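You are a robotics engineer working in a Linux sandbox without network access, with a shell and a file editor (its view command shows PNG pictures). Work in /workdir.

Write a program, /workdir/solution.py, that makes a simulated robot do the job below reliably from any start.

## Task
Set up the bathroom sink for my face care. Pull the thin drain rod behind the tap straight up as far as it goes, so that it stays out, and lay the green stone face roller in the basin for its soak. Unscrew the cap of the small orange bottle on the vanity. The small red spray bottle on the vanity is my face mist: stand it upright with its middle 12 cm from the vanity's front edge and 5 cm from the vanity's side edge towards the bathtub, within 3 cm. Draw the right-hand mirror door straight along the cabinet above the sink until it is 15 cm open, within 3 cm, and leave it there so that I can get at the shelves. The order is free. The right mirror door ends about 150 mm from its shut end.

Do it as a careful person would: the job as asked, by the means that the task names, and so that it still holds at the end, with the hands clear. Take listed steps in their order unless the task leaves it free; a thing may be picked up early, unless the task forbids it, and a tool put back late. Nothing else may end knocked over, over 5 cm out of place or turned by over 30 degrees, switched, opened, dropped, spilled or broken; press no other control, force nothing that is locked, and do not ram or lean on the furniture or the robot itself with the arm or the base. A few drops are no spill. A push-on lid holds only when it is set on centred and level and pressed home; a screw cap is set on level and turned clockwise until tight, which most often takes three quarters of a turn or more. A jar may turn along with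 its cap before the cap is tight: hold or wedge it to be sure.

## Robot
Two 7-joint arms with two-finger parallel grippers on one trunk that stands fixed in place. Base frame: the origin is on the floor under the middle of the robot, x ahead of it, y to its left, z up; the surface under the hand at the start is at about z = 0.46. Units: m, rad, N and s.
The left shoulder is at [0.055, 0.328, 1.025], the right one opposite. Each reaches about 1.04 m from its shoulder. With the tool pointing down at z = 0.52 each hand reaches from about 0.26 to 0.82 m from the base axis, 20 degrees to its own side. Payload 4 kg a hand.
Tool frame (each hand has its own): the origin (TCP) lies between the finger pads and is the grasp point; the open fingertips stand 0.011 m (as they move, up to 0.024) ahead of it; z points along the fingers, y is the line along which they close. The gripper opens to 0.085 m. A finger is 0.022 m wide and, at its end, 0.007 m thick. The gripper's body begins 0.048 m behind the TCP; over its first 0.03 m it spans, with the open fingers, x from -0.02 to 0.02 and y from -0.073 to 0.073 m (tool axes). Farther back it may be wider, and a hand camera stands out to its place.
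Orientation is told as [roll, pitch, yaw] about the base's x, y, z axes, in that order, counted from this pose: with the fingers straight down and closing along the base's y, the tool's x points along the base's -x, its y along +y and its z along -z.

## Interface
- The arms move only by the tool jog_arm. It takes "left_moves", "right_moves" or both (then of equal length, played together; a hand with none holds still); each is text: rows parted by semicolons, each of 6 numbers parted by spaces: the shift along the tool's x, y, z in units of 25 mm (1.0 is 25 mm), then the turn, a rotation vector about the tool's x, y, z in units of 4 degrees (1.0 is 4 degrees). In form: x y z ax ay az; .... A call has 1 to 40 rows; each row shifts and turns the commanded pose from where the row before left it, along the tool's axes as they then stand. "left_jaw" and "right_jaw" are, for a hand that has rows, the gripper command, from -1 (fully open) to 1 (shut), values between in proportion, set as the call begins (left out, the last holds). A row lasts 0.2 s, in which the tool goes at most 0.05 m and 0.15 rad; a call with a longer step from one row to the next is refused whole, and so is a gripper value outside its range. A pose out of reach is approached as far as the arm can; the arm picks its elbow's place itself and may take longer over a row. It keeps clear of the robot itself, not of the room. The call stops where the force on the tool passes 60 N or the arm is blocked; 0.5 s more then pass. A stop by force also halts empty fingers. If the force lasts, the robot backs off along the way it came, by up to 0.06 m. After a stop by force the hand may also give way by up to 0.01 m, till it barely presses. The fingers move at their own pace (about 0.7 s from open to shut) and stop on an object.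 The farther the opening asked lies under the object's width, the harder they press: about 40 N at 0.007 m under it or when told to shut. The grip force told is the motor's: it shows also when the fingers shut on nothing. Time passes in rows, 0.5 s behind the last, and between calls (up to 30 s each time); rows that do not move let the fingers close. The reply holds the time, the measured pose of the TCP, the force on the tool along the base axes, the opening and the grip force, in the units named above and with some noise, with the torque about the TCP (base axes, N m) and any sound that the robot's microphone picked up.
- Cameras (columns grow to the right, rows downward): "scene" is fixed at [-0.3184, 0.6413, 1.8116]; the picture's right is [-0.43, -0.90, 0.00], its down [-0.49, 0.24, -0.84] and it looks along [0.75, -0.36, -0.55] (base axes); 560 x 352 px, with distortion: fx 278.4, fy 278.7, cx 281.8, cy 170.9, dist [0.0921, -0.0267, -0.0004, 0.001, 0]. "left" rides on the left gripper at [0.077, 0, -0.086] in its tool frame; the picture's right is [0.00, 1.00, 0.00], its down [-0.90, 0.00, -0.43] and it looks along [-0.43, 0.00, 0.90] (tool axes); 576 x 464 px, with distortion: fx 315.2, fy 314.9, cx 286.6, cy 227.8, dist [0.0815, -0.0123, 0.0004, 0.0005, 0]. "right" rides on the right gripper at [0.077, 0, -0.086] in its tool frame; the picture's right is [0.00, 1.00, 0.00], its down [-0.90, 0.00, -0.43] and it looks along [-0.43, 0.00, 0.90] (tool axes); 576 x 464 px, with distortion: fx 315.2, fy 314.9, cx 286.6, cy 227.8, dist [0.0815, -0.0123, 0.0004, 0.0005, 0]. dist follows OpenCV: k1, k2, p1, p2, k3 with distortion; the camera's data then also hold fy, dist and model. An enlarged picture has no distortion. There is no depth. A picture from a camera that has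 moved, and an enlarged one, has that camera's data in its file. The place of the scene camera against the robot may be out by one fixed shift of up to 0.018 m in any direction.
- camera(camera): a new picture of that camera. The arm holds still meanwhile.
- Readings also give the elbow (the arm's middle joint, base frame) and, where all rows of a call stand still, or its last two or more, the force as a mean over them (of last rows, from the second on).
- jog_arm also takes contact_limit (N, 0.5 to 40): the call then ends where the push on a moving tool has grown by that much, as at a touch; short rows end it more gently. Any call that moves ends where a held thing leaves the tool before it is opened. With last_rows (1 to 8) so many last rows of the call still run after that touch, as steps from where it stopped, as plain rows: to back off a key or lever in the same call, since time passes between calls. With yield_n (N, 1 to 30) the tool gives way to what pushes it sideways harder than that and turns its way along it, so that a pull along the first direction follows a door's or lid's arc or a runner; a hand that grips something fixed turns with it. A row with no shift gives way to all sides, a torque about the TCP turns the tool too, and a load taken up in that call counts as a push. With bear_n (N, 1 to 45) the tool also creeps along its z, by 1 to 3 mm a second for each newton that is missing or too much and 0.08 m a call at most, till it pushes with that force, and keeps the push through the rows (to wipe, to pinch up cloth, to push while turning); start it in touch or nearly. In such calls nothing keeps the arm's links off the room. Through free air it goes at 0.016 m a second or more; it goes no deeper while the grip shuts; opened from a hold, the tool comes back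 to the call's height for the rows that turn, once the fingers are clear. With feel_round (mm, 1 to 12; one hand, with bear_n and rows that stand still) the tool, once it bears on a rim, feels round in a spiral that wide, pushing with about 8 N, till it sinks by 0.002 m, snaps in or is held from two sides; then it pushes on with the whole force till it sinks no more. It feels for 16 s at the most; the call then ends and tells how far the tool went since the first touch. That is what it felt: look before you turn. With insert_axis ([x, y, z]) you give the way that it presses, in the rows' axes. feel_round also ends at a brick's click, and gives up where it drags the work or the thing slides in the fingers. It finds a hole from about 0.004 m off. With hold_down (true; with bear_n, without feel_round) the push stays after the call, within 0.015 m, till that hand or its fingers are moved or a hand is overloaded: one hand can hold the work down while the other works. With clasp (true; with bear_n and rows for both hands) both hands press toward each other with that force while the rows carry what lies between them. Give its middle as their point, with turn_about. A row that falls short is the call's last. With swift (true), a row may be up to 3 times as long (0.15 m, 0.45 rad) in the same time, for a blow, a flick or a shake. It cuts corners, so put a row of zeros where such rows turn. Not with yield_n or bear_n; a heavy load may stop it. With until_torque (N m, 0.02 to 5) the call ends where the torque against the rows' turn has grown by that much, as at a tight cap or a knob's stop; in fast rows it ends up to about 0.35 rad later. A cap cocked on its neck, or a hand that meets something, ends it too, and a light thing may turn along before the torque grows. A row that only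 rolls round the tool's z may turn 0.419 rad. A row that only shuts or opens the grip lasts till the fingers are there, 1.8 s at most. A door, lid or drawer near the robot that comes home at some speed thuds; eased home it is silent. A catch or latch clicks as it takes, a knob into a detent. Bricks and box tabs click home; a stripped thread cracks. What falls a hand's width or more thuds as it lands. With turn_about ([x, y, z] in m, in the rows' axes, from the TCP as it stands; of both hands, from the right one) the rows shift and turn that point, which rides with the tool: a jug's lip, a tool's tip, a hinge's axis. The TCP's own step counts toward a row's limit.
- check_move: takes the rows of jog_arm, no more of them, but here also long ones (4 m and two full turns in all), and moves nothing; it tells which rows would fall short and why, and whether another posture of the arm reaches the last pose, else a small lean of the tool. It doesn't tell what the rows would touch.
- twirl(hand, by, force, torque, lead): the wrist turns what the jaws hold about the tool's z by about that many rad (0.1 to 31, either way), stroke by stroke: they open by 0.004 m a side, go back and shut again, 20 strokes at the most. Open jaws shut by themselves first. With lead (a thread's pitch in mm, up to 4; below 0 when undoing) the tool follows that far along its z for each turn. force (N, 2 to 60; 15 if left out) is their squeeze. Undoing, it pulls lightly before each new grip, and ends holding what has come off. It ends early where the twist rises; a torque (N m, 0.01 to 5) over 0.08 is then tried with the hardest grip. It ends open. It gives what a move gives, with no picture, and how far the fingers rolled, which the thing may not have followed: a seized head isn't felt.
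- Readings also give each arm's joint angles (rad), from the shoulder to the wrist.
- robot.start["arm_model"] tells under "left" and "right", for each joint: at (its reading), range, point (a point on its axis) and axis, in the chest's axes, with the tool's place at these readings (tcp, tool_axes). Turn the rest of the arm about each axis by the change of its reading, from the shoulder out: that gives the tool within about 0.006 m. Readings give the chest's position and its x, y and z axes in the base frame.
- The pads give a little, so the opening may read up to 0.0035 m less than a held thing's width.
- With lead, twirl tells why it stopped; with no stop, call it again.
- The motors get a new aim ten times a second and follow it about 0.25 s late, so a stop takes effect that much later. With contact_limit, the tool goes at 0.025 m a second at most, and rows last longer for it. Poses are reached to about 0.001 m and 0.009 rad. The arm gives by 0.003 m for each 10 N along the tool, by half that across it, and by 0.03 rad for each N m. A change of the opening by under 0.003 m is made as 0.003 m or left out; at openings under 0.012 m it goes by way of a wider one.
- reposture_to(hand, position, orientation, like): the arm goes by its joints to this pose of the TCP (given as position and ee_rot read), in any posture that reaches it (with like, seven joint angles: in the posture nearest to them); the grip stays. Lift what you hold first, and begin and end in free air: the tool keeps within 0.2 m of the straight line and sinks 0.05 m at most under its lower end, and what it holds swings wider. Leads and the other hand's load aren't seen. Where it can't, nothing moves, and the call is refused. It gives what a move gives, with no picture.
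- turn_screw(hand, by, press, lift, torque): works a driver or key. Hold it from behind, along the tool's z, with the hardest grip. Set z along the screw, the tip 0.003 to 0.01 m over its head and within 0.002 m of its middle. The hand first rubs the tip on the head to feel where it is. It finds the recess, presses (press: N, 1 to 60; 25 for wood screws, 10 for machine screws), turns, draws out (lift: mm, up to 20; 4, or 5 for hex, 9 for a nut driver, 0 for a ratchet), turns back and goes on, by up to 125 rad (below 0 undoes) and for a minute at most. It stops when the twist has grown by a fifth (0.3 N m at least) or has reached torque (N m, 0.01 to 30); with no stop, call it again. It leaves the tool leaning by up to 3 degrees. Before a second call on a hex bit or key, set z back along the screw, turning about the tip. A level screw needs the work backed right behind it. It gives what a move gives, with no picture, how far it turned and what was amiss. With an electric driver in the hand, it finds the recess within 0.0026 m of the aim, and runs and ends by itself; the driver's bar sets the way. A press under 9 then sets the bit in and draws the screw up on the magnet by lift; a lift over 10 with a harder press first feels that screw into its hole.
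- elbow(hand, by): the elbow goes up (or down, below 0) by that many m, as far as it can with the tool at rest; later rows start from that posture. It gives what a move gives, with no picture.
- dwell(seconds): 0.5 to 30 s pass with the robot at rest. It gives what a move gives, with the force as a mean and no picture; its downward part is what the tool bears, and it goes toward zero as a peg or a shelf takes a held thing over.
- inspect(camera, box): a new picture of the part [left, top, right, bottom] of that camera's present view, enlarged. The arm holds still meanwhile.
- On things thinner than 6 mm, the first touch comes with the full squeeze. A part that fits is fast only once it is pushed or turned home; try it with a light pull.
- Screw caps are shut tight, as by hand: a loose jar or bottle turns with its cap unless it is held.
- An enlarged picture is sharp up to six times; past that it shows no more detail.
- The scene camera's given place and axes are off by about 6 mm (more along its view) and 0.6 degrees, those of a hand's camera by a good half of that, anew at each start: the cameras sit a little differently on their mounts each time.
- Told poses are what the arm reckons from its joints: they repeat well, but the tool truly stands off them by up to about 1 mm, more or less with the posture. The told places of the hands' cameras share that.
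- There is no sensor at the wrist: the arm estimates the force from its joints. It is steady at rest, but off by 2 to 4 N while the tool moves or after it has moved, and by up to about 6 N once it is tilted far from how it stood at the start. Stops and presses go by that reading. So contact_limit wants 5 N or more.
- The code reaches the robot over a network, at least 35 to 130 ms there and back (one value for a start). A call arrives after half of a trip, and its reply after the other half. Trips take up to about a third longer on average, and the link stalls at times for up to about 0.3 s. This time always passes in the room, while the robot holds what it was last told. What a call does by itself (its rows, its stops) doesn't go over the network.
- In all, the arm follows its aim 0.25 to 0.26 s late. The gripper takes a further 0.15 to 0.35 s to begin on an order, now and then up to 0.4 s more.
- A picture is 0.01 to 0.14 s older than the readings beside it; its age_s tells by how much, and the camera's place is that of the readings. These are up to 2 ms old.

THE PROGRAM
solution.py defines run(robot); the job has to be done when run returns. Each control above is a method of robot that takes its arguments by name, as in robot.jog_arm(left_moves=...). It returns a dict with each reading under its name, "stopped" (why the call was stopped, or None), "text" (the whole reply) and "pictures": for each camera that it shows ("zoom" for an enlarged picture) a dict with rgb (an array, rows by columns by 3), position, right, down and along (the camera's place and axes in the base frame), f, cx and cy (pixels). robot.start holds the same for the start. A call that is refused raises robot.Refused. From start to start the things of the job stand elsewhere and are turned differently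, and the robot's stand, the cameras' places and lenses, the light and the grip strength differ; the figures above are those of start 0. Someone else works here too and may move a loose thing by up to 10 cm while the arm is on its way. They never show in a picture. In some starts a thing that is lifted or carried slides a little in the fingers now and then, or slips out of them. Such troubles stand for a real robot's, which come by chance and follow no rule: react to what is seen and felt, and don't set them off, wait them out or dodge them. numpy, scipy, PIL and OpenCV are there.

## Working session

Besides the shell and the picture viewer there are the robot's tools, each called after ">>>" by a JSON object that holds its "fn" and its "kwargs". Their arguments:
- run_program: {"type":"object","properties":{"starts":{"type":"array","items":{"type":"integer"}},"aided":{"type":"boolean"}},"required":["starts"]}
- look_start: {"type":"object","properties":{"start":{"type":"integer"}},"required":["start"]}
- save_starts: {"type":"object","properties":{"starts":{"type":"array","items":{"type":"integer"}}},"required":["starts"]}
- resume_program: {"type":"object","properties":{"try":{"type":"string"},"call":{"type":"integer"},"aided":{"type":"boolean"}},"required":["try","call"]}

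Start 0 reads:
clock: 0.0
left_position: [0.3737, 0.3353, 1.1295]
left_ee_rot: [0.003, 0.0, -0.002]
left_force: [0.0, 0.0, 0.0]
left_torque: [0.0, 0.0, 0.0]
left_grip_width: 0.0851
left_grip_force: 0.0
left_joint angles: [-1.861, -0.258, -1.456, 1.567, -0.253, 1.604, -2.74]
left_elbow: [0.082, 0.218, 1.43]
right_position: [0.3736, -0.3354, 1.1289]
right_ee_rot: [0.0, 0.0, 0.0]
right_force: [0.0, 0.0, 0.0]
right_torque: [0.0, 0.0, 0.0]
right_grip_width: 0.0851
right_grip_force: 0.0
right_joint angles: [-1.915, -0.384, -1.332, 1.569, -0.375, 1.662, -2.574]
right_elbow: [0.1058, -0.1731, 1.413]
chest position: [-0.0001, -0.0, 1.025]
chest axes: [[1.0, 0.0, 0.0], [0.0, 1.0, 0.0], [0.0, 0.0, 1.0]]
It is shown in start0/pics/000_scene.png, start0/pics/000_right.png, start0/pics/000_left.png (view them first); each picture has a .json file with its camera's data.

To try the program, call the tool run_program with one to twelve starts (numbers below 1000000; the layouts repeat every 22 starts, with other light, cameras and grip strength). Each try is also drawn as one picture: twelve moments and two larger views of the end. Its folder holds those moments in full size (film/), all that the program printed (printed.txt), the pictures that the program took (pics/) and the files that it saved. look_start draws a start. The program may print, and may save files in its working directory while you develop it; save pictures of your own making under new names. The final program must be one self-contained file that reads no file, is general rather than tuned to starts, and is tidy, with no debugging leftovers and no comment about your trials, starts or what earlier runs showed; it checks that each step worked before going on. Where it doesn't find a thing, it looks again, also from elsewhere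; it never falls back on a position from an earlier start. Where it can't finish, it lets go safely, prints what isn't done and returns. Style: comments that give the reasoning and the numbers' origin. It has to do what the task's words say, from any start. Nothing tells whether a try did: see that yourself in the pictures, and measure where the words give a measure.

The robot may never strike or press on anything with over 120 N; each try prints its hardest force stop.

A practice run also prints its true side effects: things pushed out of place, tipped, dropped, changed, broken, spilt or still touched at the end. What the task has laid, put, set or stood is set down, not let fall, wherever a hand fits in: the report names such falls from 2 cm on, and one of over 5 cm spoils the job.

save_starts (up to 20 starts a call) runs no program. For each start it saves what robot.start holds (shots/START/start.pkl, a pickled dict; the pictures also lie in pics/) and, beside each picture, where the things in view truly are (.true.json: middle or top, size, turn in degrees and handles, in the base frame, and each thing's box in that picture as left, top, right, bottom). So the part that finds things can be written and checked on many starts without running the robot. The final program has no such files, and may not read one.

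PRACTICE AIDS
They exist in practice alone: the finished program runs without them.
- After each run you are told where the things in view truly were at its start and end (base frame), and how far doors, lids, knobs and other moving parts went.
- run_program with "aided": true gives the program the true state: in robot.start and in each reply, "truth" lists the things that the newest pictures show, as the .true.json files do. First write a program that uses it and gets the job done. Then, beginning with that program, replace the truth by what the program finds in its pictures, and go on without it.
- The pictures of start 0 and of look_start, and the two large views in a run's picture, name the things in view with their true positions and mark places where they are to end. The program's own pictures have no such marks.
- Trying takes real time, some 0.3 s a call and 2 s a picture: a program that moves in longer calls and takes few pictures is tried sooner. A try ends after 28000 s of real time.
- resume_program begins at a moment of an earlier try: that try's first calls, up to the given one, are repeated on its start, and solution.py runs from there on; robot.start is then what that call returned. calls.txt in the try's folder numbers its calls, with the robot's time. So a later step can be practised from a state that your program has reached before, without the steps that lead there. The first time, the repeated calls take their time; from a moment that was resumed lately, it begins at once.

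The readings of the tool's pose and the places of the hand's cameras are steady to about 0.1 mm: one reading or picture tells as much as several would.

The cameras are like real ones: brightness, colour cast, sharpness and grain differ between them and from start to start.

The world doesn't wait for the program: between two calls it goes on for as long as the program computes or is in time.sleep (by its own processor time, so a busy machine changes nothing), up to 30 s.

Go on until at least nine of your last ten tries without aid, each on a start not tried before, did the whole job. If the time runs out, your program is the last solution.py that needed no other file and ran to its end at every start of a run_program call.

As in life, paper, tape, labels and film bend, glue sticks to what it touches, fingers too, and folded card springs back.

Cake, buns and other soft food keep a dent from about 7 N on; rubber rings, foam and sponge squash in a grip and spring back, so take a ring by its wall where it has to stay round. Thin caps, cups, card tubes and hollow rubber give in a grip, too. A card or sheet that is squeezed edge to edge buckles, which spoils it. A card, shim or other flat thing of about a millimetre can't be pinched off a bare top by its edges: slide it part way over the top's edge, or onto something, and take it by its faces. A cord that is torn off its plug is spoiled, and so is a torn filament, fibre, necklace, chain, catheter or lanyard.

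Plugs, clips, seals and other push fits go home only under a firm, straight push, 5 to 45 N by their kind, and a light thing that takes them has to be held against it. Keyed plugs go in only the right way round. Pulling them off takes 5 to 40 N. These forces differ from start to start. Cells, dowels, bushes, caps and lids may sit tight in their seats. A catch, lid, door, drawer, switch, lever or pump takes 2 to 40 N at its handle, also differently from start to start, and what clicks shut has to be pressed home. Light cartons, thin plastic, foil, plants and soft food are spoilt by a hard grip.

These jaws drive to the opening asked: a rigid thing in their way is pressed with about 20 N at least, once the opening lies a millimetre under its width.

```bash
cd /workdir; ls -laR . | head -50; cat start0/pics/*.json; nproc; free -g; python3 -V
```

```text
.:
total 16
drwxr-xr-x  4 agent agent 4096 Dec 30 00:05 .
drwxr-xr-x 22 root  root  4096 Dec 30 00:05 ..
drwxr-xr-x  2 agent agent 4096 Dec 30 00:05 pics
drwxr-xr-x  3 agent agent 4096 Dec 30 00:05 start0

./pics:
total 8
drwxr-xr-x 2 agent agent 4096 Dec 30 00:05 .
drwxr-xr-x 4 agent agent 4096 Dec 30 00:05 ..

./start0:
total 12
drwxr-xr-x 3 agent agent 4096 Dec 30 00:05 .
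drwxr-xr-x 4 agent agent 4096 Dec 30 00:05 ..
drwxr-xr-x 2 agent agent 4096 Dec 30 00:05 pics

./start0/pics:
total 1044
drwxr-xr-x 2 agent agent   4096 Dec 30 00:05 .
drwxr-xr-x 3 agent agent   4096 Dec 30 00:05 ..
-rw-r--r-- 1 agent agent    270 Jan  1  1970 000_left.json
-rw-r--r-- 1 agent agent 344556 Jan  1  1970 000_left.png
-rw-r--r-- 1 agent agent    276 Jan  1  1970 000_right.json
-rw-r--r-- 1 agent agent 370732 Jan  1  1970 000_right.png
-rw-r--r-- 1 agent agent    276 Jan  1  1970 000_scene.json
-rw-r--r-- 1 agent agent 326958 Jan  1  1970 000_scene.png
{"position": [0.2968, 0.3343, 1.2158], "right": [0.0028, 1.0, 0.003], "down": [0.903, -0.0038, 0.4297], "along": [0.4297, 0.0015, -0.903], "f": 315.2, "cx": 286.6, "cy": 227.8, "fy": 314.9, "dist": [0.0815, -0.0123, 0.0004, 0.0005, 0], "model": "radial", "age_s": 0.016}{"position": [0.2975, -0.3367, 1.2155], "right": [0.0006, 1.0, -0.0001], "down": [0.9024, -0.0005, 0.4307], "along": [0.4307, -0.0003, -0.9024], "f": 315.2, "cx": 286.6, "cy": 227.8, "fy": 314.9, "dist": [0.0815, -0.0123, 0.0004, 0.0005, 0], "model": "radial", "age_s": 0.037}{"position": [-0.3184, 0.6413, 1.8116], "right": [-0.4342, -0.9008, 0.0], "down": [-0.495, 0.2386, -0.8355], "along": [0.7526, -0.3627, -0.5495], "f": 278.4, "cx": 281.8, "cy": 170.9, "fy": 278.7, "dist": [0.0921, -0.0267, -0.0004, 0.001, 0], "model": "radial", "age_s": 0.08}2
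               total        used        free      shared  buff/cache   available
Mem:               3           0           3           0           0           3
Swap:              0           0           0
Python 3.13.15
```

View /workdir/start0/pics/000_scene.png

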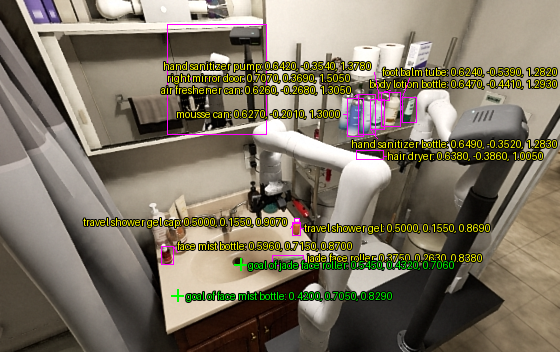

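View /workdir/start0/pics/000_right.png

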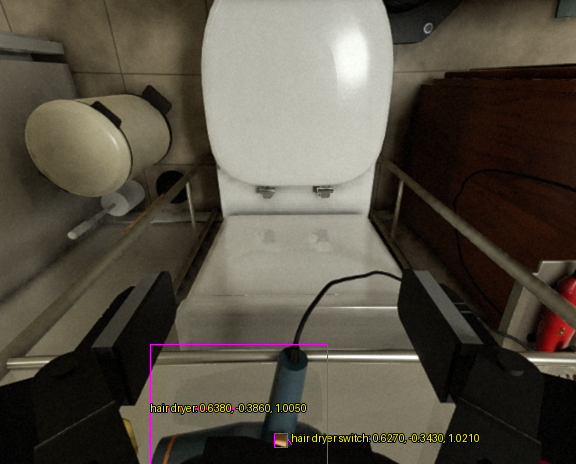

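View /workdir/start0/pics/000_left.png

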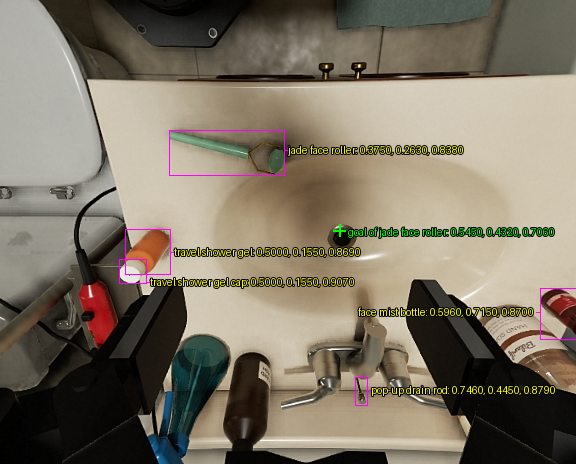

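>>> {"fn": "save_starts", "kwargs": {"starts": [0,1,2,3,4,5,6,7,8,9,10,11,12,13,14,15,16,17,18,19]}}

```text
shots/0: start.pkl, pics/000_scene.true.json, pics/000_right.true.json, pics/000_left.true.json
shots/1: start.pkl, pics/000_scene.true.json, pics/000_right.true.json, pics/000_left.true.json
shots/2: start.pkl, pics/000_scene.true.json, pics/000_right.true.json, pics/000_left.true.json
shots/3: start.pkl, pics/000_scene.true.json, pics/000_right.true.json, pics/000_left.true.json
shots/4: start.pkl, pics/000_scene.true.json, pics/000_right.true.json, pics/000_left.true.json
shots/5: start.pkl, pics/000_scene.true.json, pics/000_right.true.json, pics/000_left.true.json
shots/6: start.pkl, pics/000_scene.true.json, pics/000_right.true.json, pics/000_left.true.json
shots/7: start.pkl, pics/000_scene.true.json, pics/000_right.true.json, pics/000_left.true.json
shots/8: start.pkl, pics/000_scene.true.json, pics/000_right.true.json, pics/000_left.true.json
shots/9: start.pkl, pics/000_scene.true.json, pics/000_right.true.json, pics/000_left.true.json
shots/10: start.pkl, pics/000_scene.true.json, pics/000_right.true.json, pics/000_left.true.json
shots/11: start.pkl, pics/000_scene.true.json, pics/000_right.true.json, pics/000_left.true.json
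shots/12: start.pkl, pics/000_scene.true.json, pics/000_right.true.json, pics/000_left.true.json
shots/13: start.pkl, pics/000_scene.true.json, pics/000_right.true.json, pics/000_left.true.json
shots/14: start.pkl, pics/000_scene.true.json, pics/000_right.true.json, pics/000_left.true.json
shots/15: start.pkl, pics/000_scene.true.json, pics/000_right.true.json, pics/000_left.true.json
shots/16: start.pkl, pics/000_scene.true.json, pics/000_right.true.json, pics/000_left.true.json
shots/17: start.pkl, pics/000_scene.true.json, pics/000_right.true.json, pics/000_left.true.json
shots/18: start.pkl, pics/000_scene.true.json, pics/000_right.true.json, pics/000_left.true.json
shots/19: start.pkl, pics/000_scene.true.json, pics/000_right.true.json, pics/000_left.true.json
```

>>> {"fn": "save_starts", "kwargs": {"starts": [20,21]}}

```text
shots/20: start.pkl, pics/000_scene.true.json, pics/000_right.true.json, pics/000_left.true.json
shots/21: start.pkl, pics/000_scene.true.json, pics/000_right.true.json, pics/000_left.true.json
```

```bash
cd /workdir; ls shots/0 shots/0/pics; cat shots/0/pics/*.true.json; python3 -c "
import pickle
s=pickle.load(open('shots/0/start.pkl','rb'))
for k,v in s.items():
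    if k!='pictures': print(k,':',v)
for k,v in s['pictures'].items(): print(k,{a:(b if a!='rgb' else b.shape) for a,b in v.items()})
"; pip list 2>/dev/null
```

```text
shots/0:
pics
start.pkl

shots/0/pics:
000_left.json
000_left.png
000_left.true.json
000_right.json
000_right.png
000_right.true.json
000_scene.json
000_scene.png
000_scene.true.json
{"time_s": 0.0, "things": [{"name": "pop-up drain rod", "centre": [0.746, 0.445, 0.879], "handles": [[0.746, 0.445, 0.885]], "moves": "slides", "axis": [0.0, 0.0, 1.0], "now": -0.0, "shut_open": [0.0, 0.02], "box": [355, 377, 367, 405]}, {"name": "jade face roller", "centre": [0.375, 0.263, 0.838], "size": [0.134, 0.034, 0.018], "yaw": 77.0, "tilt": 0, "foot_top_z": [0.829, 0.847], "box": [169, 130, 284, 175]}, {"name": "bathroom sink", "top": [0.545, 0.432, 0.706], "size": [0.1, 0.14], "yaw": 0.0}, {"name": "right mirror door", "centre": [0.707, 0.369, 1.505], "handles": [[0.7, 0.495, 1.447]], "moves": "slides", "axis": [0.0, 1.0, 0.0], "now": 0.0, "shut_open": [0.0, 0.27]}, {"name": "travel shower gel", "centre": [0.5, 0.155, 0.869], "size": [0.034, 0.034, 0.081], "yaw": 23.0, "tilt": 0, "foot_top_z": [0.829, 0.91], "box": [125, 229, 170, 274]}, {"name": "face mist bottle", "centre": [0.596, 0.715, 0.87], "size": [0.035, 0.033, 0.082], "yaw": -70.0, "tilt": 0, "foot_top_z": [0.829, 0.911], "box": [540, 288, 591, 339]}, {"name": "vanity far corner", "top": [0.42, 0.705, 0.829], "size": [0.18, 0.08], "yaw": 0.0}, {"name": "hair dryer switch", "centre": [0.627, -0.343, 1.021], "handles": [[0.626, -0.343, 1.023]], "moves": "slides", "axis": [-0.94, 0.15, -0.29], "now": 0.0, "shut_open": [0.0, 0.018]}, {"name": "travel shower gel cap", "centre": [0.5, 0.155, 0.907], "size": [0.023, 0.023, 0.015], "yaw": 23.0, "tilt": 0, "foot_top_z":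 [0.9, 0.915], "box": [119, 259, 146, 283]}, {"name": "hand sanitizer bottle", "centre": [0.649, -0.352, 1.283], "size": [0.062, 0.062, 0.136], "yaw": -80.0, "tilt": 0, "foot_top_z": [1.215, 1.351]}, {"name": "air freshener can", "centre": [0.626, -0.268, 1.305], "size": [0.05, 0.05, 0.181], "yaw": -89.0, "tilt": 0, "foot_top_z": [1.215, 1.396]}, {"name": "hair dryer", "centre": [0.638, -0.386, 1.005], "size": [0.18, 0.173, 0.085], "yaw": -90.0, "tilt": 2, "foot_top_z": [0.958, 1.051]}, {"name": "body lotion bottle", "centre": [0.647, -0.441, 1.293], "size": [0.062, 0.062, 0.156], "yaw": -80.0, "tilt": 0, "foot_top_z": [1.215, 1.371]}, {"name": "mousse can", "centre": [0.627, -0.201, 1.3], "size": [0.05, 0.05, 0.171], "yaw": -101.0, "tilt": 0, "foot_top_z": [1.215, 1.386]}, {"name": "foot balm tube", "centre": [0.624, -0.539, 1.282], "size": [0.056, 0.037, 0.118], "yaw": -77.0, "tilt": 0, "foot_top_z": [1.222, 1.341]}, {"name": "hand sanitizer pump", "centre": [0.642, -0.354, 1.378], "handles": [[0.649, -0.352, 1.386]], "moves": "slides", "axis": [0.0, 0.0, -1.0], "now": -0.0, "shut_open": [0.0, 0.014]}]}{"time_s": 0.0, "things": [{"name": "pop-up drain rod", "centre": [0.746, 0.445, 0.879], "handles": [[0.746, 0.445, 0.885]], "moves": "slides", "axis": [0.0, 0.0, 1.0], "now": -0.0, "shut_open": [0.0, 0.02]}, {"name": "jade face roller", "centre": [0.375, 0.263, 0.838], "size": [0.134, 0.034, 0.018], "yaw": 77.0, "tilt": 0, "foot_top_z": [0.829, 0.847]}, {"name": "bathroom sink", "top": [0.545, 0.432, 0.706], "size": [0.1, 0.14], "yaw": 0.0}, {"name": "right mirror door", "centre": [0.707, 0.369, 1.505], "handles": [[0.7, 0.495, 1.447]], "moves": "slides", "axis": [0.0, 1.0, 0.0], "now": 0.0, "shut_open": [0.0, 0.27]}, {"name": "travel shower gel", "centre": [0.5, 0.155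, 0.869], "size": [0.034, 0.034, 0.081], "yaw": 23.0, "tilt": 0, "foot_top_z": [0.829, 0.91]}, {"name": "face mist bottle", "centre": [0.596, 0.715, 0.87], "size": [0.035, 0.033, 0.082], "yaw": -70.0, "tilt": 0, "foot_top_z": [0.829, 0.911]}, {"name": "vanity far corner", "top": [0.42, 0.705, 0.829], "size": [0.18, 0.08], "yaw": 0.0}, {"name": "hair dryer switch", "centre": [0.627, -0.343, 1.021], "handles": [[0.626, -0.343, 1.023]], "moves": "slides", "axis": [-0.94, 0.15, -0.29], "now": 0.0, "shut_open": [0.0, 0.018], "box": [274, 433, 287, 447]}, {"name": "travel shower gel cap", "centre": [0.5, 0.155, 0.907], "size": [0.023, 0.023, 0.015], "yaw": 23.0, "tilt": 0, "foot_top_z": [0.9, 0.915]}, {"name": "hand sanitizer bottle", "centre": [0.649, -0.352, 1.283], "size": [0.062, 0.062, 0.136], "yaw": -80.0, "tilt": 0, "foot_top_z": [1.215, 1.351]}, {"name": "air freshener can", "centre": [0.626, -0.268, 1.305], "size": [0.05, 0.05, 0.181], "yaw": -89.0, "tilt": 0, "foot_top_z": [1.215, 1.396]}, {"name": "hair dryer", "centre": [0.638, -0.386, 1.005], "size": [0.18, 0.173, 0.085], "yaw": -90.0, "tilt": 2, "foot_top_z": [0.958, 1.051], "box": [150, 344, 327, 468]}, {"name": "body lotion bottle", "centre": [0.647, -0.441, 1.293], "size": [0.062, 0.062, 0.156], "yaw": -80.0, "tilt": 0, "foot_top_z": [1.215, 1.371]}, {"name": "mousse can", "centre": [0.627, -0.201, 1.3], "size": [0.05, 0.05, 0.171], "yaw": -101.0, "tilt": 0, "foot_top_z": [1.215, 1.386]}, {"name": "foot balm tube", "centre": [0.624, -0.539, 1.282], "size": [0.056, 0.037, 0.118], "yaw": -77.0, "tilt": 0, "foot_top_z": [1.222, 1.341]}, {"name": "hand sanitizer pump", "centre": [0.642, -0.354, 1.378], "handles": [[0.649, -0.352, 1.386]], "moves": "slides", "axis": [0.0, 0.0, -1.0], "now": -0.0, "shut_open": [0.0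, 0.014]}]}{"time_s": 0.0, "things": [{"name": "pop-up drain rod", "centre": [0.746, 0.445, 0.879], "handles": [[0.746, 0.445, 0.885]], "moves": "slides", "axis": [0.0, 0.0, 1.0], "now": -0.0, "shut_open": [0.0, 0.02]}, {"name": "jade face roller", "centre": [0.375, 0.263, 0.838], "size": [0.134, 0.034, 0.018], "yaw": 77.0, "tilt": 0, "foot_top_z": [0.829, 0.847], "box": [272, 255, 303, 265]}, {"name": "bathroom sink", "top": [0.545, 0.432, 0.706], "size": [0.1, 0.14], "yaw": 0.0}, {"name": "right mirror door", "centre": [0.707, 0.369, 1.505], "handles": [[0.7, 0.495, 1.447]], "moves": "slides", "axis": [0.0, 1.0, 0.0], "now": 0.0, "shut_open": [0.0, 0.27], "box": [167, 24, 266, 134]}, {"name": "travel shower gel", "centre": [0.5, 0.155, 0.869], "size": [0.034, 0.034, 0.081], "yaw": 23.0, "tilt": 0, "foot_top_z": [0.829, 0.91], "box": [292, 222, 300, 235]}, {"name": "face mist bottle", "centre": [0.596, 0.715, 0.87], "size": [0.035, 0.033, 0.082], "yaw": -70.0, "tilt": 0, "foot_top_z": [0.829, 0.911], "box": [161, 246, 173, 264]}, {"name": "vanity far corner", "top": [0.42, 0.705, 0.829], "size": [0.18, 0.08], "yaw": 0.0}, {"name": "hair dryer switch", "centre": [0.627, -0.343, 1.021], "handles": [[0.626, -0.343, 1.023]], "moves": "slides", "axis": [-0.94, 0.15, -0.29], "now": 0.0, "shut_open": [0.0, 0.018]}, {"name": "travel shower gel cap", "centre": [0.5, 0.155, 0.907], "size": [0.023, 0.023, 0.015], "yaw": 23.0, "tilt": 0, "foot_top_z": [0.9, 0.915], "box": [294, 218, 299, 223]}, {"name": "hand sanitizer bottle", "centre": [0.649, -0.352, 1.283], "size": [0.062, 0.062, 0.136], "yaw": -80.0, "tilt": 0, "foot_top_z": [1.215, 1.351], "box": [370, 99, 384, 129]}, {"name": "air freshener can", "centre": [0.626, -0.268, 1.305], "size": [0.05, 0.05, 0.181], "yaw": -89.0, "tilt":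 0, "foot_top_z": [1.215, 1.396], "box": [358, 94, 375, 134]}, {"name": "hair dryer", "centre": [0.638, -0.386, 1.005], "size": [0.18, 0.173, 0.085], "yaw": -90.0, "tilt": 2, "foot_top_z": [0.958, 1.051], "box": [356, 150, 383, 159]}, {"name": "body lotion bottle", "centre": [0.647, -0.441, 1.293], "size": [0.062, 0.062, 0.156], "yaw": -80.0, "tilt": 0, "foot_top_z": [1.215, 1.371], "box": [381, 92, 400, 126]}, {"name": "mousse can", "centre": [0.627, -0.201, 1.3], "size": [0.05, 0.05, 0.171], "yaw": -101.0, "tilt": 0, "foot_top_z": [1.215, 1.386], "box": [347, 98, 363, 136]}, {"name": "foot balm tube", "centre": [0.624, -0.539, 1.282], "size": [0.056, 0.037, 0.118], "yaw": -77.0, "tilt": 0, "foot_top_z": [1.222, 1.341], "box": [402, 97, 416, 122]}, {"name": "hand sanitizer pump", "centre": [0.642, -0.354, 1.378], "handles": [[0.649, -0.352, 1.386]], "moves": "slides", "axis": [0.0, 0.0, -1.0], "now": -0.0, "shut_open": [0.0, 0.014], "box": [378, 92, 389, 100]}]}stopped : None
text : clock: 0.0
left_position: [0.3737, 0.3353, 1.1295]
left_ee_rot: [0.003, 0.0, -0.002]
left_force: [0.0, 0.0, 0.0]
left_torque: [0.0, 0.0, 0.0]
left_grip_width: 0.0851
left_grip_force: 0.0
left_joint angles: [-1.861, -0.258, -1.456, 1.567, -0.253, 1.604, -2.74]
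left_elbow: [0.082, 0.218, 1.43]
right_position: [0.3736, -0.3354, 1.1289]
right_ee_rot: [0.0, 0.0, 0.0]
right_force: [0.0, 0.0, 0.0]
right_torque: [0.0, 0.0, 0.0]
right_grip_width: 0.0851
right_grip_force: 0.0
right_joint angles: [-1.915, -0.384, -1.332, 1.569, -0.375, 1.662, -2.574]
right_elbow: [0.1058, -0.1731, 1.413]
chest position: [-0.0001, -0.0, 1.025]
chest axes: [[1.0, 0.0, 0.0], [0.0, 1.0, 0.0], [0.0, 0.0, 1.0]]
clock : 0.0
left_position : [0.3737, 0.3353, 1.1295]
left_ee_rot : [0.003, 0.0, -0.002]
left_force : [0.0, 0.0, 0.0]
left_torque : [0.0, 0.0, 0.0]
left_grip_width : 0.0851
left_grip_force : 0.0
left_joint angles : [-1.861, -0.258, -1.456, 1.567, -0.253, 1.604, -2.74]
left_elbow : [0.082, 0.218, 1.43]
right_position : [0.3736, -0.3354, 1.1289]
right_ee_rot : [0.0, 0.0, 0.0]
right_force : [0.0, 0.0, 0.0]
right_torque : [0.0, 0.0, 0.0]
right_grip_width : 0.0851
right_grip_force : 0.0
right_joint angles : [-1.915, -0.384, -1.332, 1.569, -0.375, 1.662, -2.574]
right_elbow : [0.1058, -0.1731, 1.413]
chest position : [-0.0001, -0.0, 1.025]
chest axes : [[1.0, 0.0, 0.0], [0.0, 1.0, 0.0], [0.0, 0.0, 1.0]]
arm_model : {'left': {'at': [-1.86, -0.25779, -1.4556, 1.56678, -0.25307, 1.60343, -2.74017], 'range': [[-3.05433, 3.05433], [-2.19911, 2.19911], [-3.05433, 3.05433], [0.03491, 2.53073], [-3.05433, 3.05433], [-2.04204, 2.04204], [-3.05433, 3.05433]], 'point': [[0.06, 0.33, -0.1284], [0.0548, 0.3285, 0.0], [0.064, 0.2752, 0.2034], [0.0818, 0.2182, 0.4052], [0.2761, 0.2935, 0.4105], [0.3737, 0.3345, 0.4141], [0.3737, 0.3349, 0.2466]], 'axis': [[0.0, 0.0, -1.0], [-0.9585, -0.2851, 0.0], [0.0727, -0.2444, 0.967], [-0.384, 0.8879, 0.2533], [0.9208, 0.3887, 0.0332], [-0.389, 0.9212, 0.0032], [-0.0007, 0.0031, -1.0]], 'slides': [False, False, False, False, False, False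, False], 'tcp': [0.3736, 0.3353, 0.1046], 'tool_axes': [[-1.0, 0.0018, 0.0007], [0.0018, 1.0, 0.0031], [-0.0007, 0.0031, -1.0]]}, 'right': {'at': [-1.91515, -0.3845, -1.33099, 1.56975, -0.37507, 1.66086, -2.57436], 'range': [[-3.05433, 3.05433], [-2.19911, 2.19911], [-3.05433, 3.05433], [0.03491, 2.53073], [-3.05433, 3.05433], [-2.04204, 2.04204], [-3.05433, 3.05433]], 'point': [[0.06, -0.33, -0.1284], [0.0549, -0.3282, 0.0], [0.0756, -0.2518, 0.195], [0.1056, -0.1726, 0.3877], [0.284, -0.2792, 0.4042], [0.3731, -0.3357, 0.4137], [0.3733, -0.3355, 0.2462]], 'axis': [[0.0, 0.0, 1.0], [0.9413, -0.3375, 0.0], [-0.1266, -0.3531, -0.927], [0.5276, 0.7674, -0.3643], [-0.8401, 0.5348, -0.09], [0.537, 0.8436, 0.0005], [-0.0003, -0.0004, 1.0]], 'slides': [False, False, False, False, False, False, False], 'tcp': [0.3733, -0.3354, 0.1042], 'tool_axes': [[-1.0, -0.0003, -0.0003], [-0.0003, 1.0, 0.0004], [0.0003, 0.0004, -1.0]]}}
scene {'position': array([-0.3184,  0.6413,  1.8116]), 'right': array([-0.4342, -0.9008,  0.    ]), 'down': array([-0.495 ,  0.2386, -0.8355]), 'along': array([ 0.7526, -0.3627, -0.5495]), 'f': 278.4, 'cx': 281.8, 'cy': 170.9, 'fy': 278.7, 'dist': array([ 0.0921, -0.0267, -0.0004,  0.001 ,  0.    ]), 'model': 'radial', 'age_s': 0.08, 'rgb': (352, 560, 3)}
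right {'position': array([ 0.2975, -0.3367,  1.2155]), 'right': array([ 6.e-04,  1.e+00, -1.e-04]), 'down': array([ 9.024e-01, -5.000e-04,  4.307e-01]), 'along': array([ 4.307e-01, -3.000e-04, -9.024e-01]), 'f': 315.2, 'cx': 286.6, 'cy': 227.8, 'fy': 314.9, 'dist': array([ 0.0815, -0.0123,  0.0004,  0.0005,  0.    ]), 'model': 'radial', 'age_s': 0.037, 'rgb': (464, 576, 3)}
left {'position': array([0.2968, 0.3343, 1.2158]), 'right': array([0.0028, 1.    , 0.003 ]), 'down': array([ 0.903 , -0.0038,  0.4297]), 'along': array([ 0.4297,  0.0015, -0.903 ]), 'f': 315.2, 'cx': 286.6, 'cy': 227.8, 'fy': 314.9, 'dist': array([ 0.0815, -0.0123,  0.0004,  0.0005,  0.    ]), 'model': 'radial', 'age_s': 0.016, 'rgb': (464, 576, 3)}
```

```bash
cd /workdir; python3 -c "
import json,pickle
for i in range(22):
    t={x['name']:x for x in json.load(open(f'shots/{i}/pics/000_left.true.json'))['things']}
    s=pickle.load(open(f'shots/{i}/start.pkl','rb'))
    print(i,'L',s['left_position'],'R',s['right_position'],s['chest position'],'cam',s['pictures']['scene']['position'])
    for n in ['pop-up drain rod','jade face roller','bathroom sink','right mirror door','travel shower gel','travel shower gel cap','face mist bottle','vanity far corner']:
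        x=t.get(n)
        if x: print('   ',n,{k:v for k,v in x.items() if k not in('name','box','moves','tilt','now')})
        else: print('   ',n,'--')
    print('   others',[n for n in t if n not in ['pop-up drain rod','jade face roller','bathroom sink','right mirror door','travel shower gel','travel shower gel cap','face mist bottle','vanity far corner']] if i<2 else '')
" | cut -c1-200 | head -120; python3 -c "import cv2,scipy,numpy;print(cv2.__version__,scipy.__version__,numpy.__version__)"
```

```text
0 L [0.3737, 0.3353, 1.1295] R [0.3736, -0.3354, 1.1289] [-0.0001, -0.0, 1.025] cam [-0.3184  0.6413  1.8116]
    pop-up drain rod {'centre': [0.746, 0.445, 0.879], 'handles': [[0.746, 0.445, 0.885]], 'axis': [0.0, 0.0, 1.0], 'shut_open': [0.0, 0.02]}
    jade face roller {'centre': [0.375, 0.263, 0.838], 'size': [0.134, 0.034, 0.018], 'yaw': 77.0, 'foot_top_z': [0.829, 0.847]}
    bathroom sink {'top': [0.545, 0.432, 0.706], 'size': [0.1, 0.14], 'yaw': 0.0}
    right mirror door {'centre': [0.707, 0.369, 1.505], 'handles': [[0.7, 0.495, 1.447]], 'axis': [0.0, 1.0, 0.0], 'shut_open': [0.0, 0.27]}
    travel shower gel {'centre': [0.5, 0.155, 0.869], 'size': [0.034, 0.034, 0.081], 'yaw': 23.0, 'foot_top_z': [0.829, 0.91]}
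    travel shower gel cap {'centre': [0.5, 0.155, 0.907], 'size': [0.023, 0.023, 0.015], 'yaw': 23.0, 'foot_top_z': [0.9, 0.915]}
    face mist bottle {'centre': [0.596, 0.715, 0.87], 'size': [0.035, 0.033, 0.082], 'yaw': -70.0, 'foot_top_z': [0.829, 0.911]}
    vanity far corner {'top': [0.42, 0.705, 0.829], 'size': [0.18, 0.08], 'yaw': 0.0}
   others ['hair dryer switch', 'hand sanitizer bottle', 'air freshener can', 'hair dryer', 'body lotion bottle', 'mousse can', 'foot balm tube', 'hand sanitizer pump']
1 L [0.3741, 0.3355, 1.1291] R [0.3731, -0.3351, 1.129] [0.0001, -0.0001, 1.0247] cam [ 0.7777 -0.6706  1.8004]
    pop-up drain rod {'centre': [0.849, 0.489, 0.879], 'handles': [[0.849, 0.489, 0.885]], 'axis': [0.0, 0.0, 1.0], 'shut_open': [0.0, 0.02]}
    jade face roller {'centre': [0.738, 0.083, 0.838], 'size': [0.134, 0.034, 0.018], 'yaw': 135.0, 'foot_top_z': [0.829, 0.847]}
    bathroom sink {'top': [0.716, 0.337, 0.706], 'size': [0.1, 0.14], 'yaw': 45.0}
    right mirror door {'centre': [0.875, 0.407, 1.505], 'handles': [[0.781, 0.491, 1.447]], 'axis': [-0.71, 0.71, 0.0], 'shut_open': [0.0, 0.27]}
    travel shower gel {'centre': [0.866, 0.117, 0.869], 'size': [0.034, 0.034, 0.081], 'yaw': 96.0, 'foot_top_z': [0.829, 0.91]}
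    travel shower gel cap --
    face mist bottle {'centre': [0.552, 0.573, 0.87], 'size': [0.035, 0.033, 0.082], 'yaw': -25.0, 'foot_top_z': [0.829, 0.911]}
    vanity far corner {'top': [0.435, 0.442, 0.829], 'size': [0.18, 0.08], 'yaw': 45.0}
   others ['hand soap pump', 'face mist spray button', 'body lotion pump', 'hand soap bottle']
2 L [0.374, 0.3349, 1.1296] R [0.3739, -0.3353, 1.1297] [-0.0002, 0.0001, 1.0248] cam [0.1136 1.3283 2.0194]
    pop-up drain rod {'centre': [0.746, 0.445, 0.879], 'handles': [[0.746, 0.445, 0.885]], 'axis': [0.0, 0.0, 1.0], 'shut_open': [0.0, 0.02]}
    jade face roller {'centre': [0.381, 0.261, 0.838], 'size': [0.134, 0.034, 0.018], 'yaw': -80.0, 'foot_top_z': [0.829, 0.847]}
    bathroom sink {'top': [0.545, 0.432, 0.706], 'size': [0.1, 0.14], 'yaw': 0.0}
    right mirror door {'centre': [0.707, 0.369, 1.505], 'handles': [[0.7, 0.495, 1.447]], 'axis': [0.0, 1.0, 0.0], 'shut_open': [0.0, 0.27]}
    travel shower gel {'centre': [0.463, 0.16, 0.869], 'size': [0.034, 0.034, 0.081], 'yaw': -40.0, 'foot_top_z': [0.829, 0.91]}
    travel shower gel cap {'centre': [0.463, 0.16, 0.907], 'size': [0.023, 0.023, 0.015], 'yaw': -40.0, 'foot_top_z': [0.9, 0.915]}
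    face mist bottle {'centre': [0.596, 0.715, 0.87], 'size': [0.035, 0.033, 0.082], 'yaw': -70.0, 'foot_top_z': [0.829, 0.911]}
    vanity far corner {'top': [0.42, 0.705, 0.829], 'size': [0.18, 0.08], 'yaw': 0.0}
   others 
3 L [0.3736, 0.3352, 1.1295] R [0.3741, -0.335, 1.1291] [-0.0001, 0.0001, 1.0247] cam [0.3546 0.8811 2.0346]
    pop-up drain rod {'centre': [0.796, 0.445, 0.879], 'handles': [[0.796, 0.445, 0.885]], 'axis': [0.0, 0.0, 1.0], 'shut_open': [0.0, 0.02]}
    jade face roller {'centre': [0.43, 0.237, 0.838], 'size': [0.134, 0.034, 0.018], 'yaw': 90.0, 'foot_top_z': [0.829, 0.847]}
    bathroom sink {'top': [0.595, 0.432, 0.706], 'size': [0.1, 0.14], 'yaw': 0.0}
    right mirror door {'centre': [0.757, 0.369, 1.505], 'handles': [[0.75, 0.495, 1.447]], 'axis': [0.0, 1.0, 0.0], 'shut_open': [0.0, 0.27]}
    travel shower gel {'centre': [0.5, 0.16, 0.869], 'size': [0.034, 0.034, 0.081], 'yaw': 90.0, 'foot_top_z': [0.829, 0.91]}
    travel shower gel cap {'centre': [0.5, 0.16, 0.907], 'size': [0.023, 0.023, 0.015], 'yaw': 90.0, 'foot_top_z': [0.9, 0.915]}
    face mist bottle {'centre': [0.646, 0.715, 0.87], 'size': [0.035, 0.033, 0.082], 'yaw': -70.0, 'foot_top_z': [0.829, 0.911]}
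    vanity far corner {'top': [0.47, 0.705, 0.829], 'size': [0.18, 0.08], 'yaw': 0.0}
   others 
4 L [0.374, 0.3362, 1.1298] R [0.1736, -0.6549, 1.1291] [-0.0001, 0.0, 1.0248] cam [0.9808 0.4392 1.7353]
    pop-up drain rod {'centre': [0.701, -0.637, 0.879], 'handles': [[0.701, -0.637, 0.885]], 'axis': [0.0, 0.0, 1.0], 'shut_open': [0.0, 0.02]}
    jade face roller {'centre': [0.295, -0.525, 0.838], 'size': [0.134, 0.034, 0.018], 'yaw': 45.0, 'foot_top_z': [0.829, 0.847]}
    bathroom sink {'top': [0.549, -0.504, 0.706], 'size': [0.1, 0.14], 'yaw': -45.0}
    right mirror door {'centre': [0.619, -0.663, 1.505], 'handles': [[0.704, -0.569, 1.447]], 'axis': [0.71, 0.71, 0.0], 'shut_open': [0.0, 0.27]}
    travel shower gel {'centre': [0.304, -0.602, 0.869], 'size': [0.034, 0.034, 0.081], 'yaw': -145.0, 'foot_top_z': [0.829, 0.91]}
    travel shower gel cap {'centre': [0.304, -0.602, 0.907], 'size': [0.023, 0.023, 0.015], 'yaw': -145.0, 'foot_top_z': [0.9, 0.915]}
    face mist bottle {'centre': [0.786, -0.34, 0.87], 'size': [0.035, 0.033, 0.082], 'yaw': -115.0, 'foot_top_z': [0.829, 0.911]}
    vanity far corner {'top': [0.654, -0.223, 0.829], 'size': [0.18, 0.08], 'yaw': -45.0}
   others 
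5 L [0.3739, 0.3355, 1.1291] R [0.3738, -0.3354, 1.1289] [0.0001, -0.0002, 1.0249] cam [ 0.76   -0.5055  1.9374]
    pop-up drain rod {'centre': [0.779, 0.559, 0.879], 'handles': [[0.779, 0.559, 0.885]], 'axis': [0.0, 0.0, 1.0], 'shut_open': [0.0, 0.02]}
    jade face roller {'centre': [0.621, 0.168, 0.838], 'size': [0.134, 0.034, 0.018], 'yaw': 113.0, 'foot_top_z': [0.829, 0.847]}
    bathroom sink {'top': [0.646, 0.408, 0.706], 'size': [0.1, 0.14], 'yaw': 45.0}
    right mirror door {'centre': [0.805, 0.478, 1.505], 'handles': [[0.711, 0.562, 1.447]], 'axis': [-0.71, 0.71, 0.0], 'shut_open': [0.0, 0.27]}
    travel shower gel {'centre': [0.822, 0.174, 0.869], 'size': [0.034, 0.034, 0.081], 'yaw': -24.0, 'foot_top_z': [0.829, 0.91]}
    travel shower gel cap --
    face mist bottle {'centre': [0.482, 0.644, 0.87], 'size': [0.035, 0.033, 0.082], 'yaw': -25.0, 'foot_top_z': [0.829, 0.911]}
    vanity far corner {'top': [0.364, 0.513, 0.829], 'size': [0.18, 0.08], 'yaw': 45.0}
   others 
6 L [0.1734, 0.6557, 1.1295] R [0.3735, -0.335, 1.1292] [-0.0001, -0.0, 1.0248] cam [ 0.7206 -0.439   1.9285]
    pop-up drain rod --
    jade face roller {'centre': [0.596, 0.224, 0.838], 'size': [0.134, 0.034, 0.018], 'yaw': 135.0, 'foot_top_z': [0.829, 0.847]}
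    bathroom sink {'top': [0.575, 0.479, 0.706], 'size': [0.1, 0.14], 'yaw': 45.0}
    right mirror door {'centre': [0.734, 0.549, 1.505], 'handles': [[0.64, 0.633, 1.447]], 'axis': [-0.71, 0.71, 0.0], 'shut_open': [0.0, 0.27]}
    travel shower gel {'centre': [0.677, 0.25, 0.869], 'size': [0.034, 0.034, 0.081], 'yaw': -77.0, 'foot_top_z': [0.829, 0.91]}
    travel shower gel cap --
    face mist bottle {'centre': [0.411, 0.715, 0.87], 'size': [0.035, 0.033, 0.082], 'yaw': -25.0, 'foot_top_z': [0.829, 0.911]}
    vanity far corner {'top': [0.293, 0.583, 0.829], 'size': [0.18, 0.08], 'yaw': 45.0}
   others 
7 L [0.3739, 0.3357, 1.1293] R [0.3734, -0.3356, 1.1296] [0.0, -0.0002, 1.0248] cam [ 1.1437 -0.5208  1.7458]
    pop-up drain rod {'centre': [0.849, 0.489, 0.879], 'handles': [[0.849, 0.489, 0.885]], 'axis': [0.0, 0.0, 1.0], 'shut_open': [0.0, 0.02]}
    jade face roller {'centre': [0.714, 0.093, 0.838], 'size': [0.134, 0.034, 0.018], 'yaw': -15.0, 'foot_top_z': [0.829, 0.847]}
    bathroom sink {'top': [0.716, 0.337, 0.706], 'size': [0.1, 0.14], 'yaw': 45.0}
    right mirror door {'centre': [0.875, 0.407, 1.505], 'handles': [[0.781, 0.491, 1.447]], 'axis': [-0.71, 0.71, 0.0], 'shut_open': [0.0, 0.27]}
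    travel shower gel {'centre': [0.897, 0.092, 0.869], 'size': [0.034, 0.034, 0.081], 'yaw': 110.0, 'foot_top_z': [0.829, 0.91]}
    travel shower gel cap --
    face mist bottle {'centre': [0.552, 0.573, 0.87], 'size': [0.035, 0.033, 0.082], 'yaw': -25.0, 'foot_top_z': [0.829, 0.911]}
    vanity far corner {'top': [0.435, 0.442, 0.829], 'size': [0.18, 0.08], 'yaw': 45.0}
   others 
8 L [0.3737, 0.3352, 1.1294] R [0.3739, -0.3354, 1.1294] [0.0, -0.0, 1.0247] cam [-0.1815  0.8473  1.7448]
    pop-up drain rod {'centre': [0.796, 0.445, 0.879], 'handles': [[0.796, 0.445, 0.885]], 'axis': [0.0, 0.0, 1.0], 'shut_open': [0.0, 0.02]}
    jade face roller {'centre': [0.417, 0.287, 0.838], 'size': [0.134, 0.034, 0.018], 'yaw': -104.0, 'foot_top_z': [0.829, 0.847]}
    bathroom sink {'top': [0.595, 0.432, 0.706], 'size': [0.1, 0.14], 'yaw': 0.0}
    right mirror door {'centre': [0.757, 0.369, 1.505], 'handles': [[0.75, 0.495, 1.447]], 'axis': [0.0, 1.0, 0.0], 'shut_open': [0.0, 0.27]}
    travel shower gel {'centre': [0.489, 0.163, 0.869], 'size': [0.034, 0.034, 0.081], 'yaw': 82.0, 'foot_top_z': [0.829, 0.91]}
    travel shower gel cap {'centre': [0.489, 0.163, 0.907], 'size': [0.023, 0.023, 0.015], 'yaw': 82.0, 'foot_top_z': [0.9, 0.915]}
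    face mist bottle {'centre': [0.646, 0.715, 0.87], 'size': [0.035, 0.033, 0.082], 'yaw': -70.0, 'foot_top_z': [0.829, 0.911]}
    vanity far corner {'top': [0.47, 0.705, 0.829], 'size': [0.18, 0.08], 'yaw': 0.0}
   others 
9 L [0.3739, 0.3355, 1.1291] R [0.3735, -0.3357, 1.1294] [-0.0001, 0.0, 1.025] cam [ 0.7582 -0.9593  1.944 ]
    pop-up drain rod {'centre': [0.779, 0.559, 0.879], 'handles': [[0.779, 0.559, 0.885]], 'axis': [0.0, 0.0, 1.0], 'shut_open': [0.0, 0.02]}
    jade face roller {'centre': [0.667, 0.153, 0.838], 'size': [0.134, 0.034, 0.018], 'yaw': 135.0, 'foot_top_z': [0.829, 0.847]}
    bathroom sink {'top': [0.646, 0.408, 0.706], 'size': [0.1, 0.14], 'yaw': 45.0}
    right mirror door {'centre': [0.805, 0.478, 1.505], 'handles': [[0.711, 0.562, 1.447]], 'axis': [-0.71, 0.71, 0.0], 'shut_open': [0.0, 0.27]}
    travel shower gel {'centre': [0.791, 0.172, 0.869], 'size': [0.034, 0.034, 0.081], 'yaw': 67.0, 'foot_top_z': [0.829, 0.91]}
    travel shower gel cap --
    face mist bottle {'centre': [0.482, 0.644, 0.87], 'size': [0.035, 0.033, 0.082], 'yaw': -25.0, 'foot_top_z': [0.829, 0.911]}
    vanity far corner {'top': [0.364, 0.513, 0.829], 'size': [0.18, 0.08], 'yaw': 45.0}
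   others 
10 L [0.3742, 0.3354, 1.1293] R [0.3733, -0.335, 1.129] [0.0, 0.0, 1.0246] cam [ 1.0062 -0.3696  1.9909]
    pop-up drain rod {'centre': [0.849, 0.489, 0.879], 'handles': [[0.849, 0.489, 0.885]], 'axis': [0.0, 0.0, 1.0], 'shut_open': [0.0, 0.02]}
    jade face roller {'centre': [0.738, 0.083, 0.838], 'size': [0.134, 0.034, 0.018], 'yaw': 135.0, 'foot_top_z': [0.829, 0.847]}
    bathroom sink {'top': [0.716, 0.337, 0.706], 'size': [0.1, 0.14], 'yaw': 45.0}
    right mirror door {'centre': [0.875, 0.407, 1.505], 'handles': [[0.781, 0.491, 1.447]], 'axis': [-0.71, 0.71, 0.0], 'shut_open': [0.0, 0.27]}
    travel shower gel {'centre': [0.9, 0.114, 0.869], 'size': [0.034, 0.034, 0.081], 'yaw': 18.0, 'foot_top_z': [0.829, 0.91]}
    travel shower gel cap --
    face mist bottle {'centre': [0.552, 0.573, 0.87], 'size': [0.035, 0.033, 0.082], 'yaw': -25.0, 'foot_top_z': [0.829, 0.911]}
    vanity far corner {'top': [0.435, 0.442, 0.829], 'size': [0.18, 0.08], 'yaw': 45.0}
   others 
11 L [0.3738, 0.3347, 1.1292] R [0.3738, -0.3345, 1.1289] [0.0, 0.0001, 1.025] cam [0.3998 1.3245 2.0841]
    pop-up drain rod {'centre': [0.846, 0.445, 0.879], 'handles': [[0.846, 0.445, 0.885]], 'axis': [0.0, 0.0, 1.0], 'shut_open': [0.0, 0.02]}
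    jade face roller {'centre': [0.48, 0.237, 0.838], 'size': [0.134, 0.034, 0.018], 'yaw': 90.0, 'foot_top_z': [0.829, 0.847]}
    bathroom sink {'top': [0.645, 0.432, 0.706], 'size': [0.1, 0.14], 'yaw': 0.0}
    right mirror door {'centre': [0.807, 0.369, 1.505], 'handles': [[0.8, 0.495, 1.447]], 'axis': [0.0, 1.0, 0.0], 'shut_open': [0.0, 0.27]}
    travel shower gel {'centre': [0.613, 0.14, 0.869], 'size': [0.034, 0.034, 0.081], 'yaw': 175.0, 'foot_top_z': [0.829, 0.91]}
    travel shower gel cap {'centre': [0.613, 0.14, 0.907], 'size': [0.023, 0.023, 0.015], 'yaw': 175.0, 'foot_top_z': [0.9, 0.915]}
    face mist bottle {'centre': [0.696, 0.715, 0.87], 'size': [0.035, 0.033, 0.082], 'yaw': -70.0, 'foot_top_z': [0.829, 0.911]}
    vanity far corner {'top': [0.52, 0.705, 0.829], 'size': [0.18, 0.08], 'yaw': 0.0}
   others 
4.12.0 1.16.1 2.3.5
```

```bash
cd /workdir; mkdir -p v; python3 -c "
from PIL import Image
for cam in ['left','scene']:
  for b in range(0,22,6):
    ims=[Image.open(f'shots/{i}/pics/000_{cam}.png') for i in range(b,min(b+6,22))]
    w,h=ims[0].size
    M=Image.new('RGB',(w*3,h*2))
    for k,im in enumerate(ims): M.paste(im,((k%3)*w,(k//3)*h))
    M.save(f'v/m_{cam}_{b}.png')
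"
```

```text
(no output)
```

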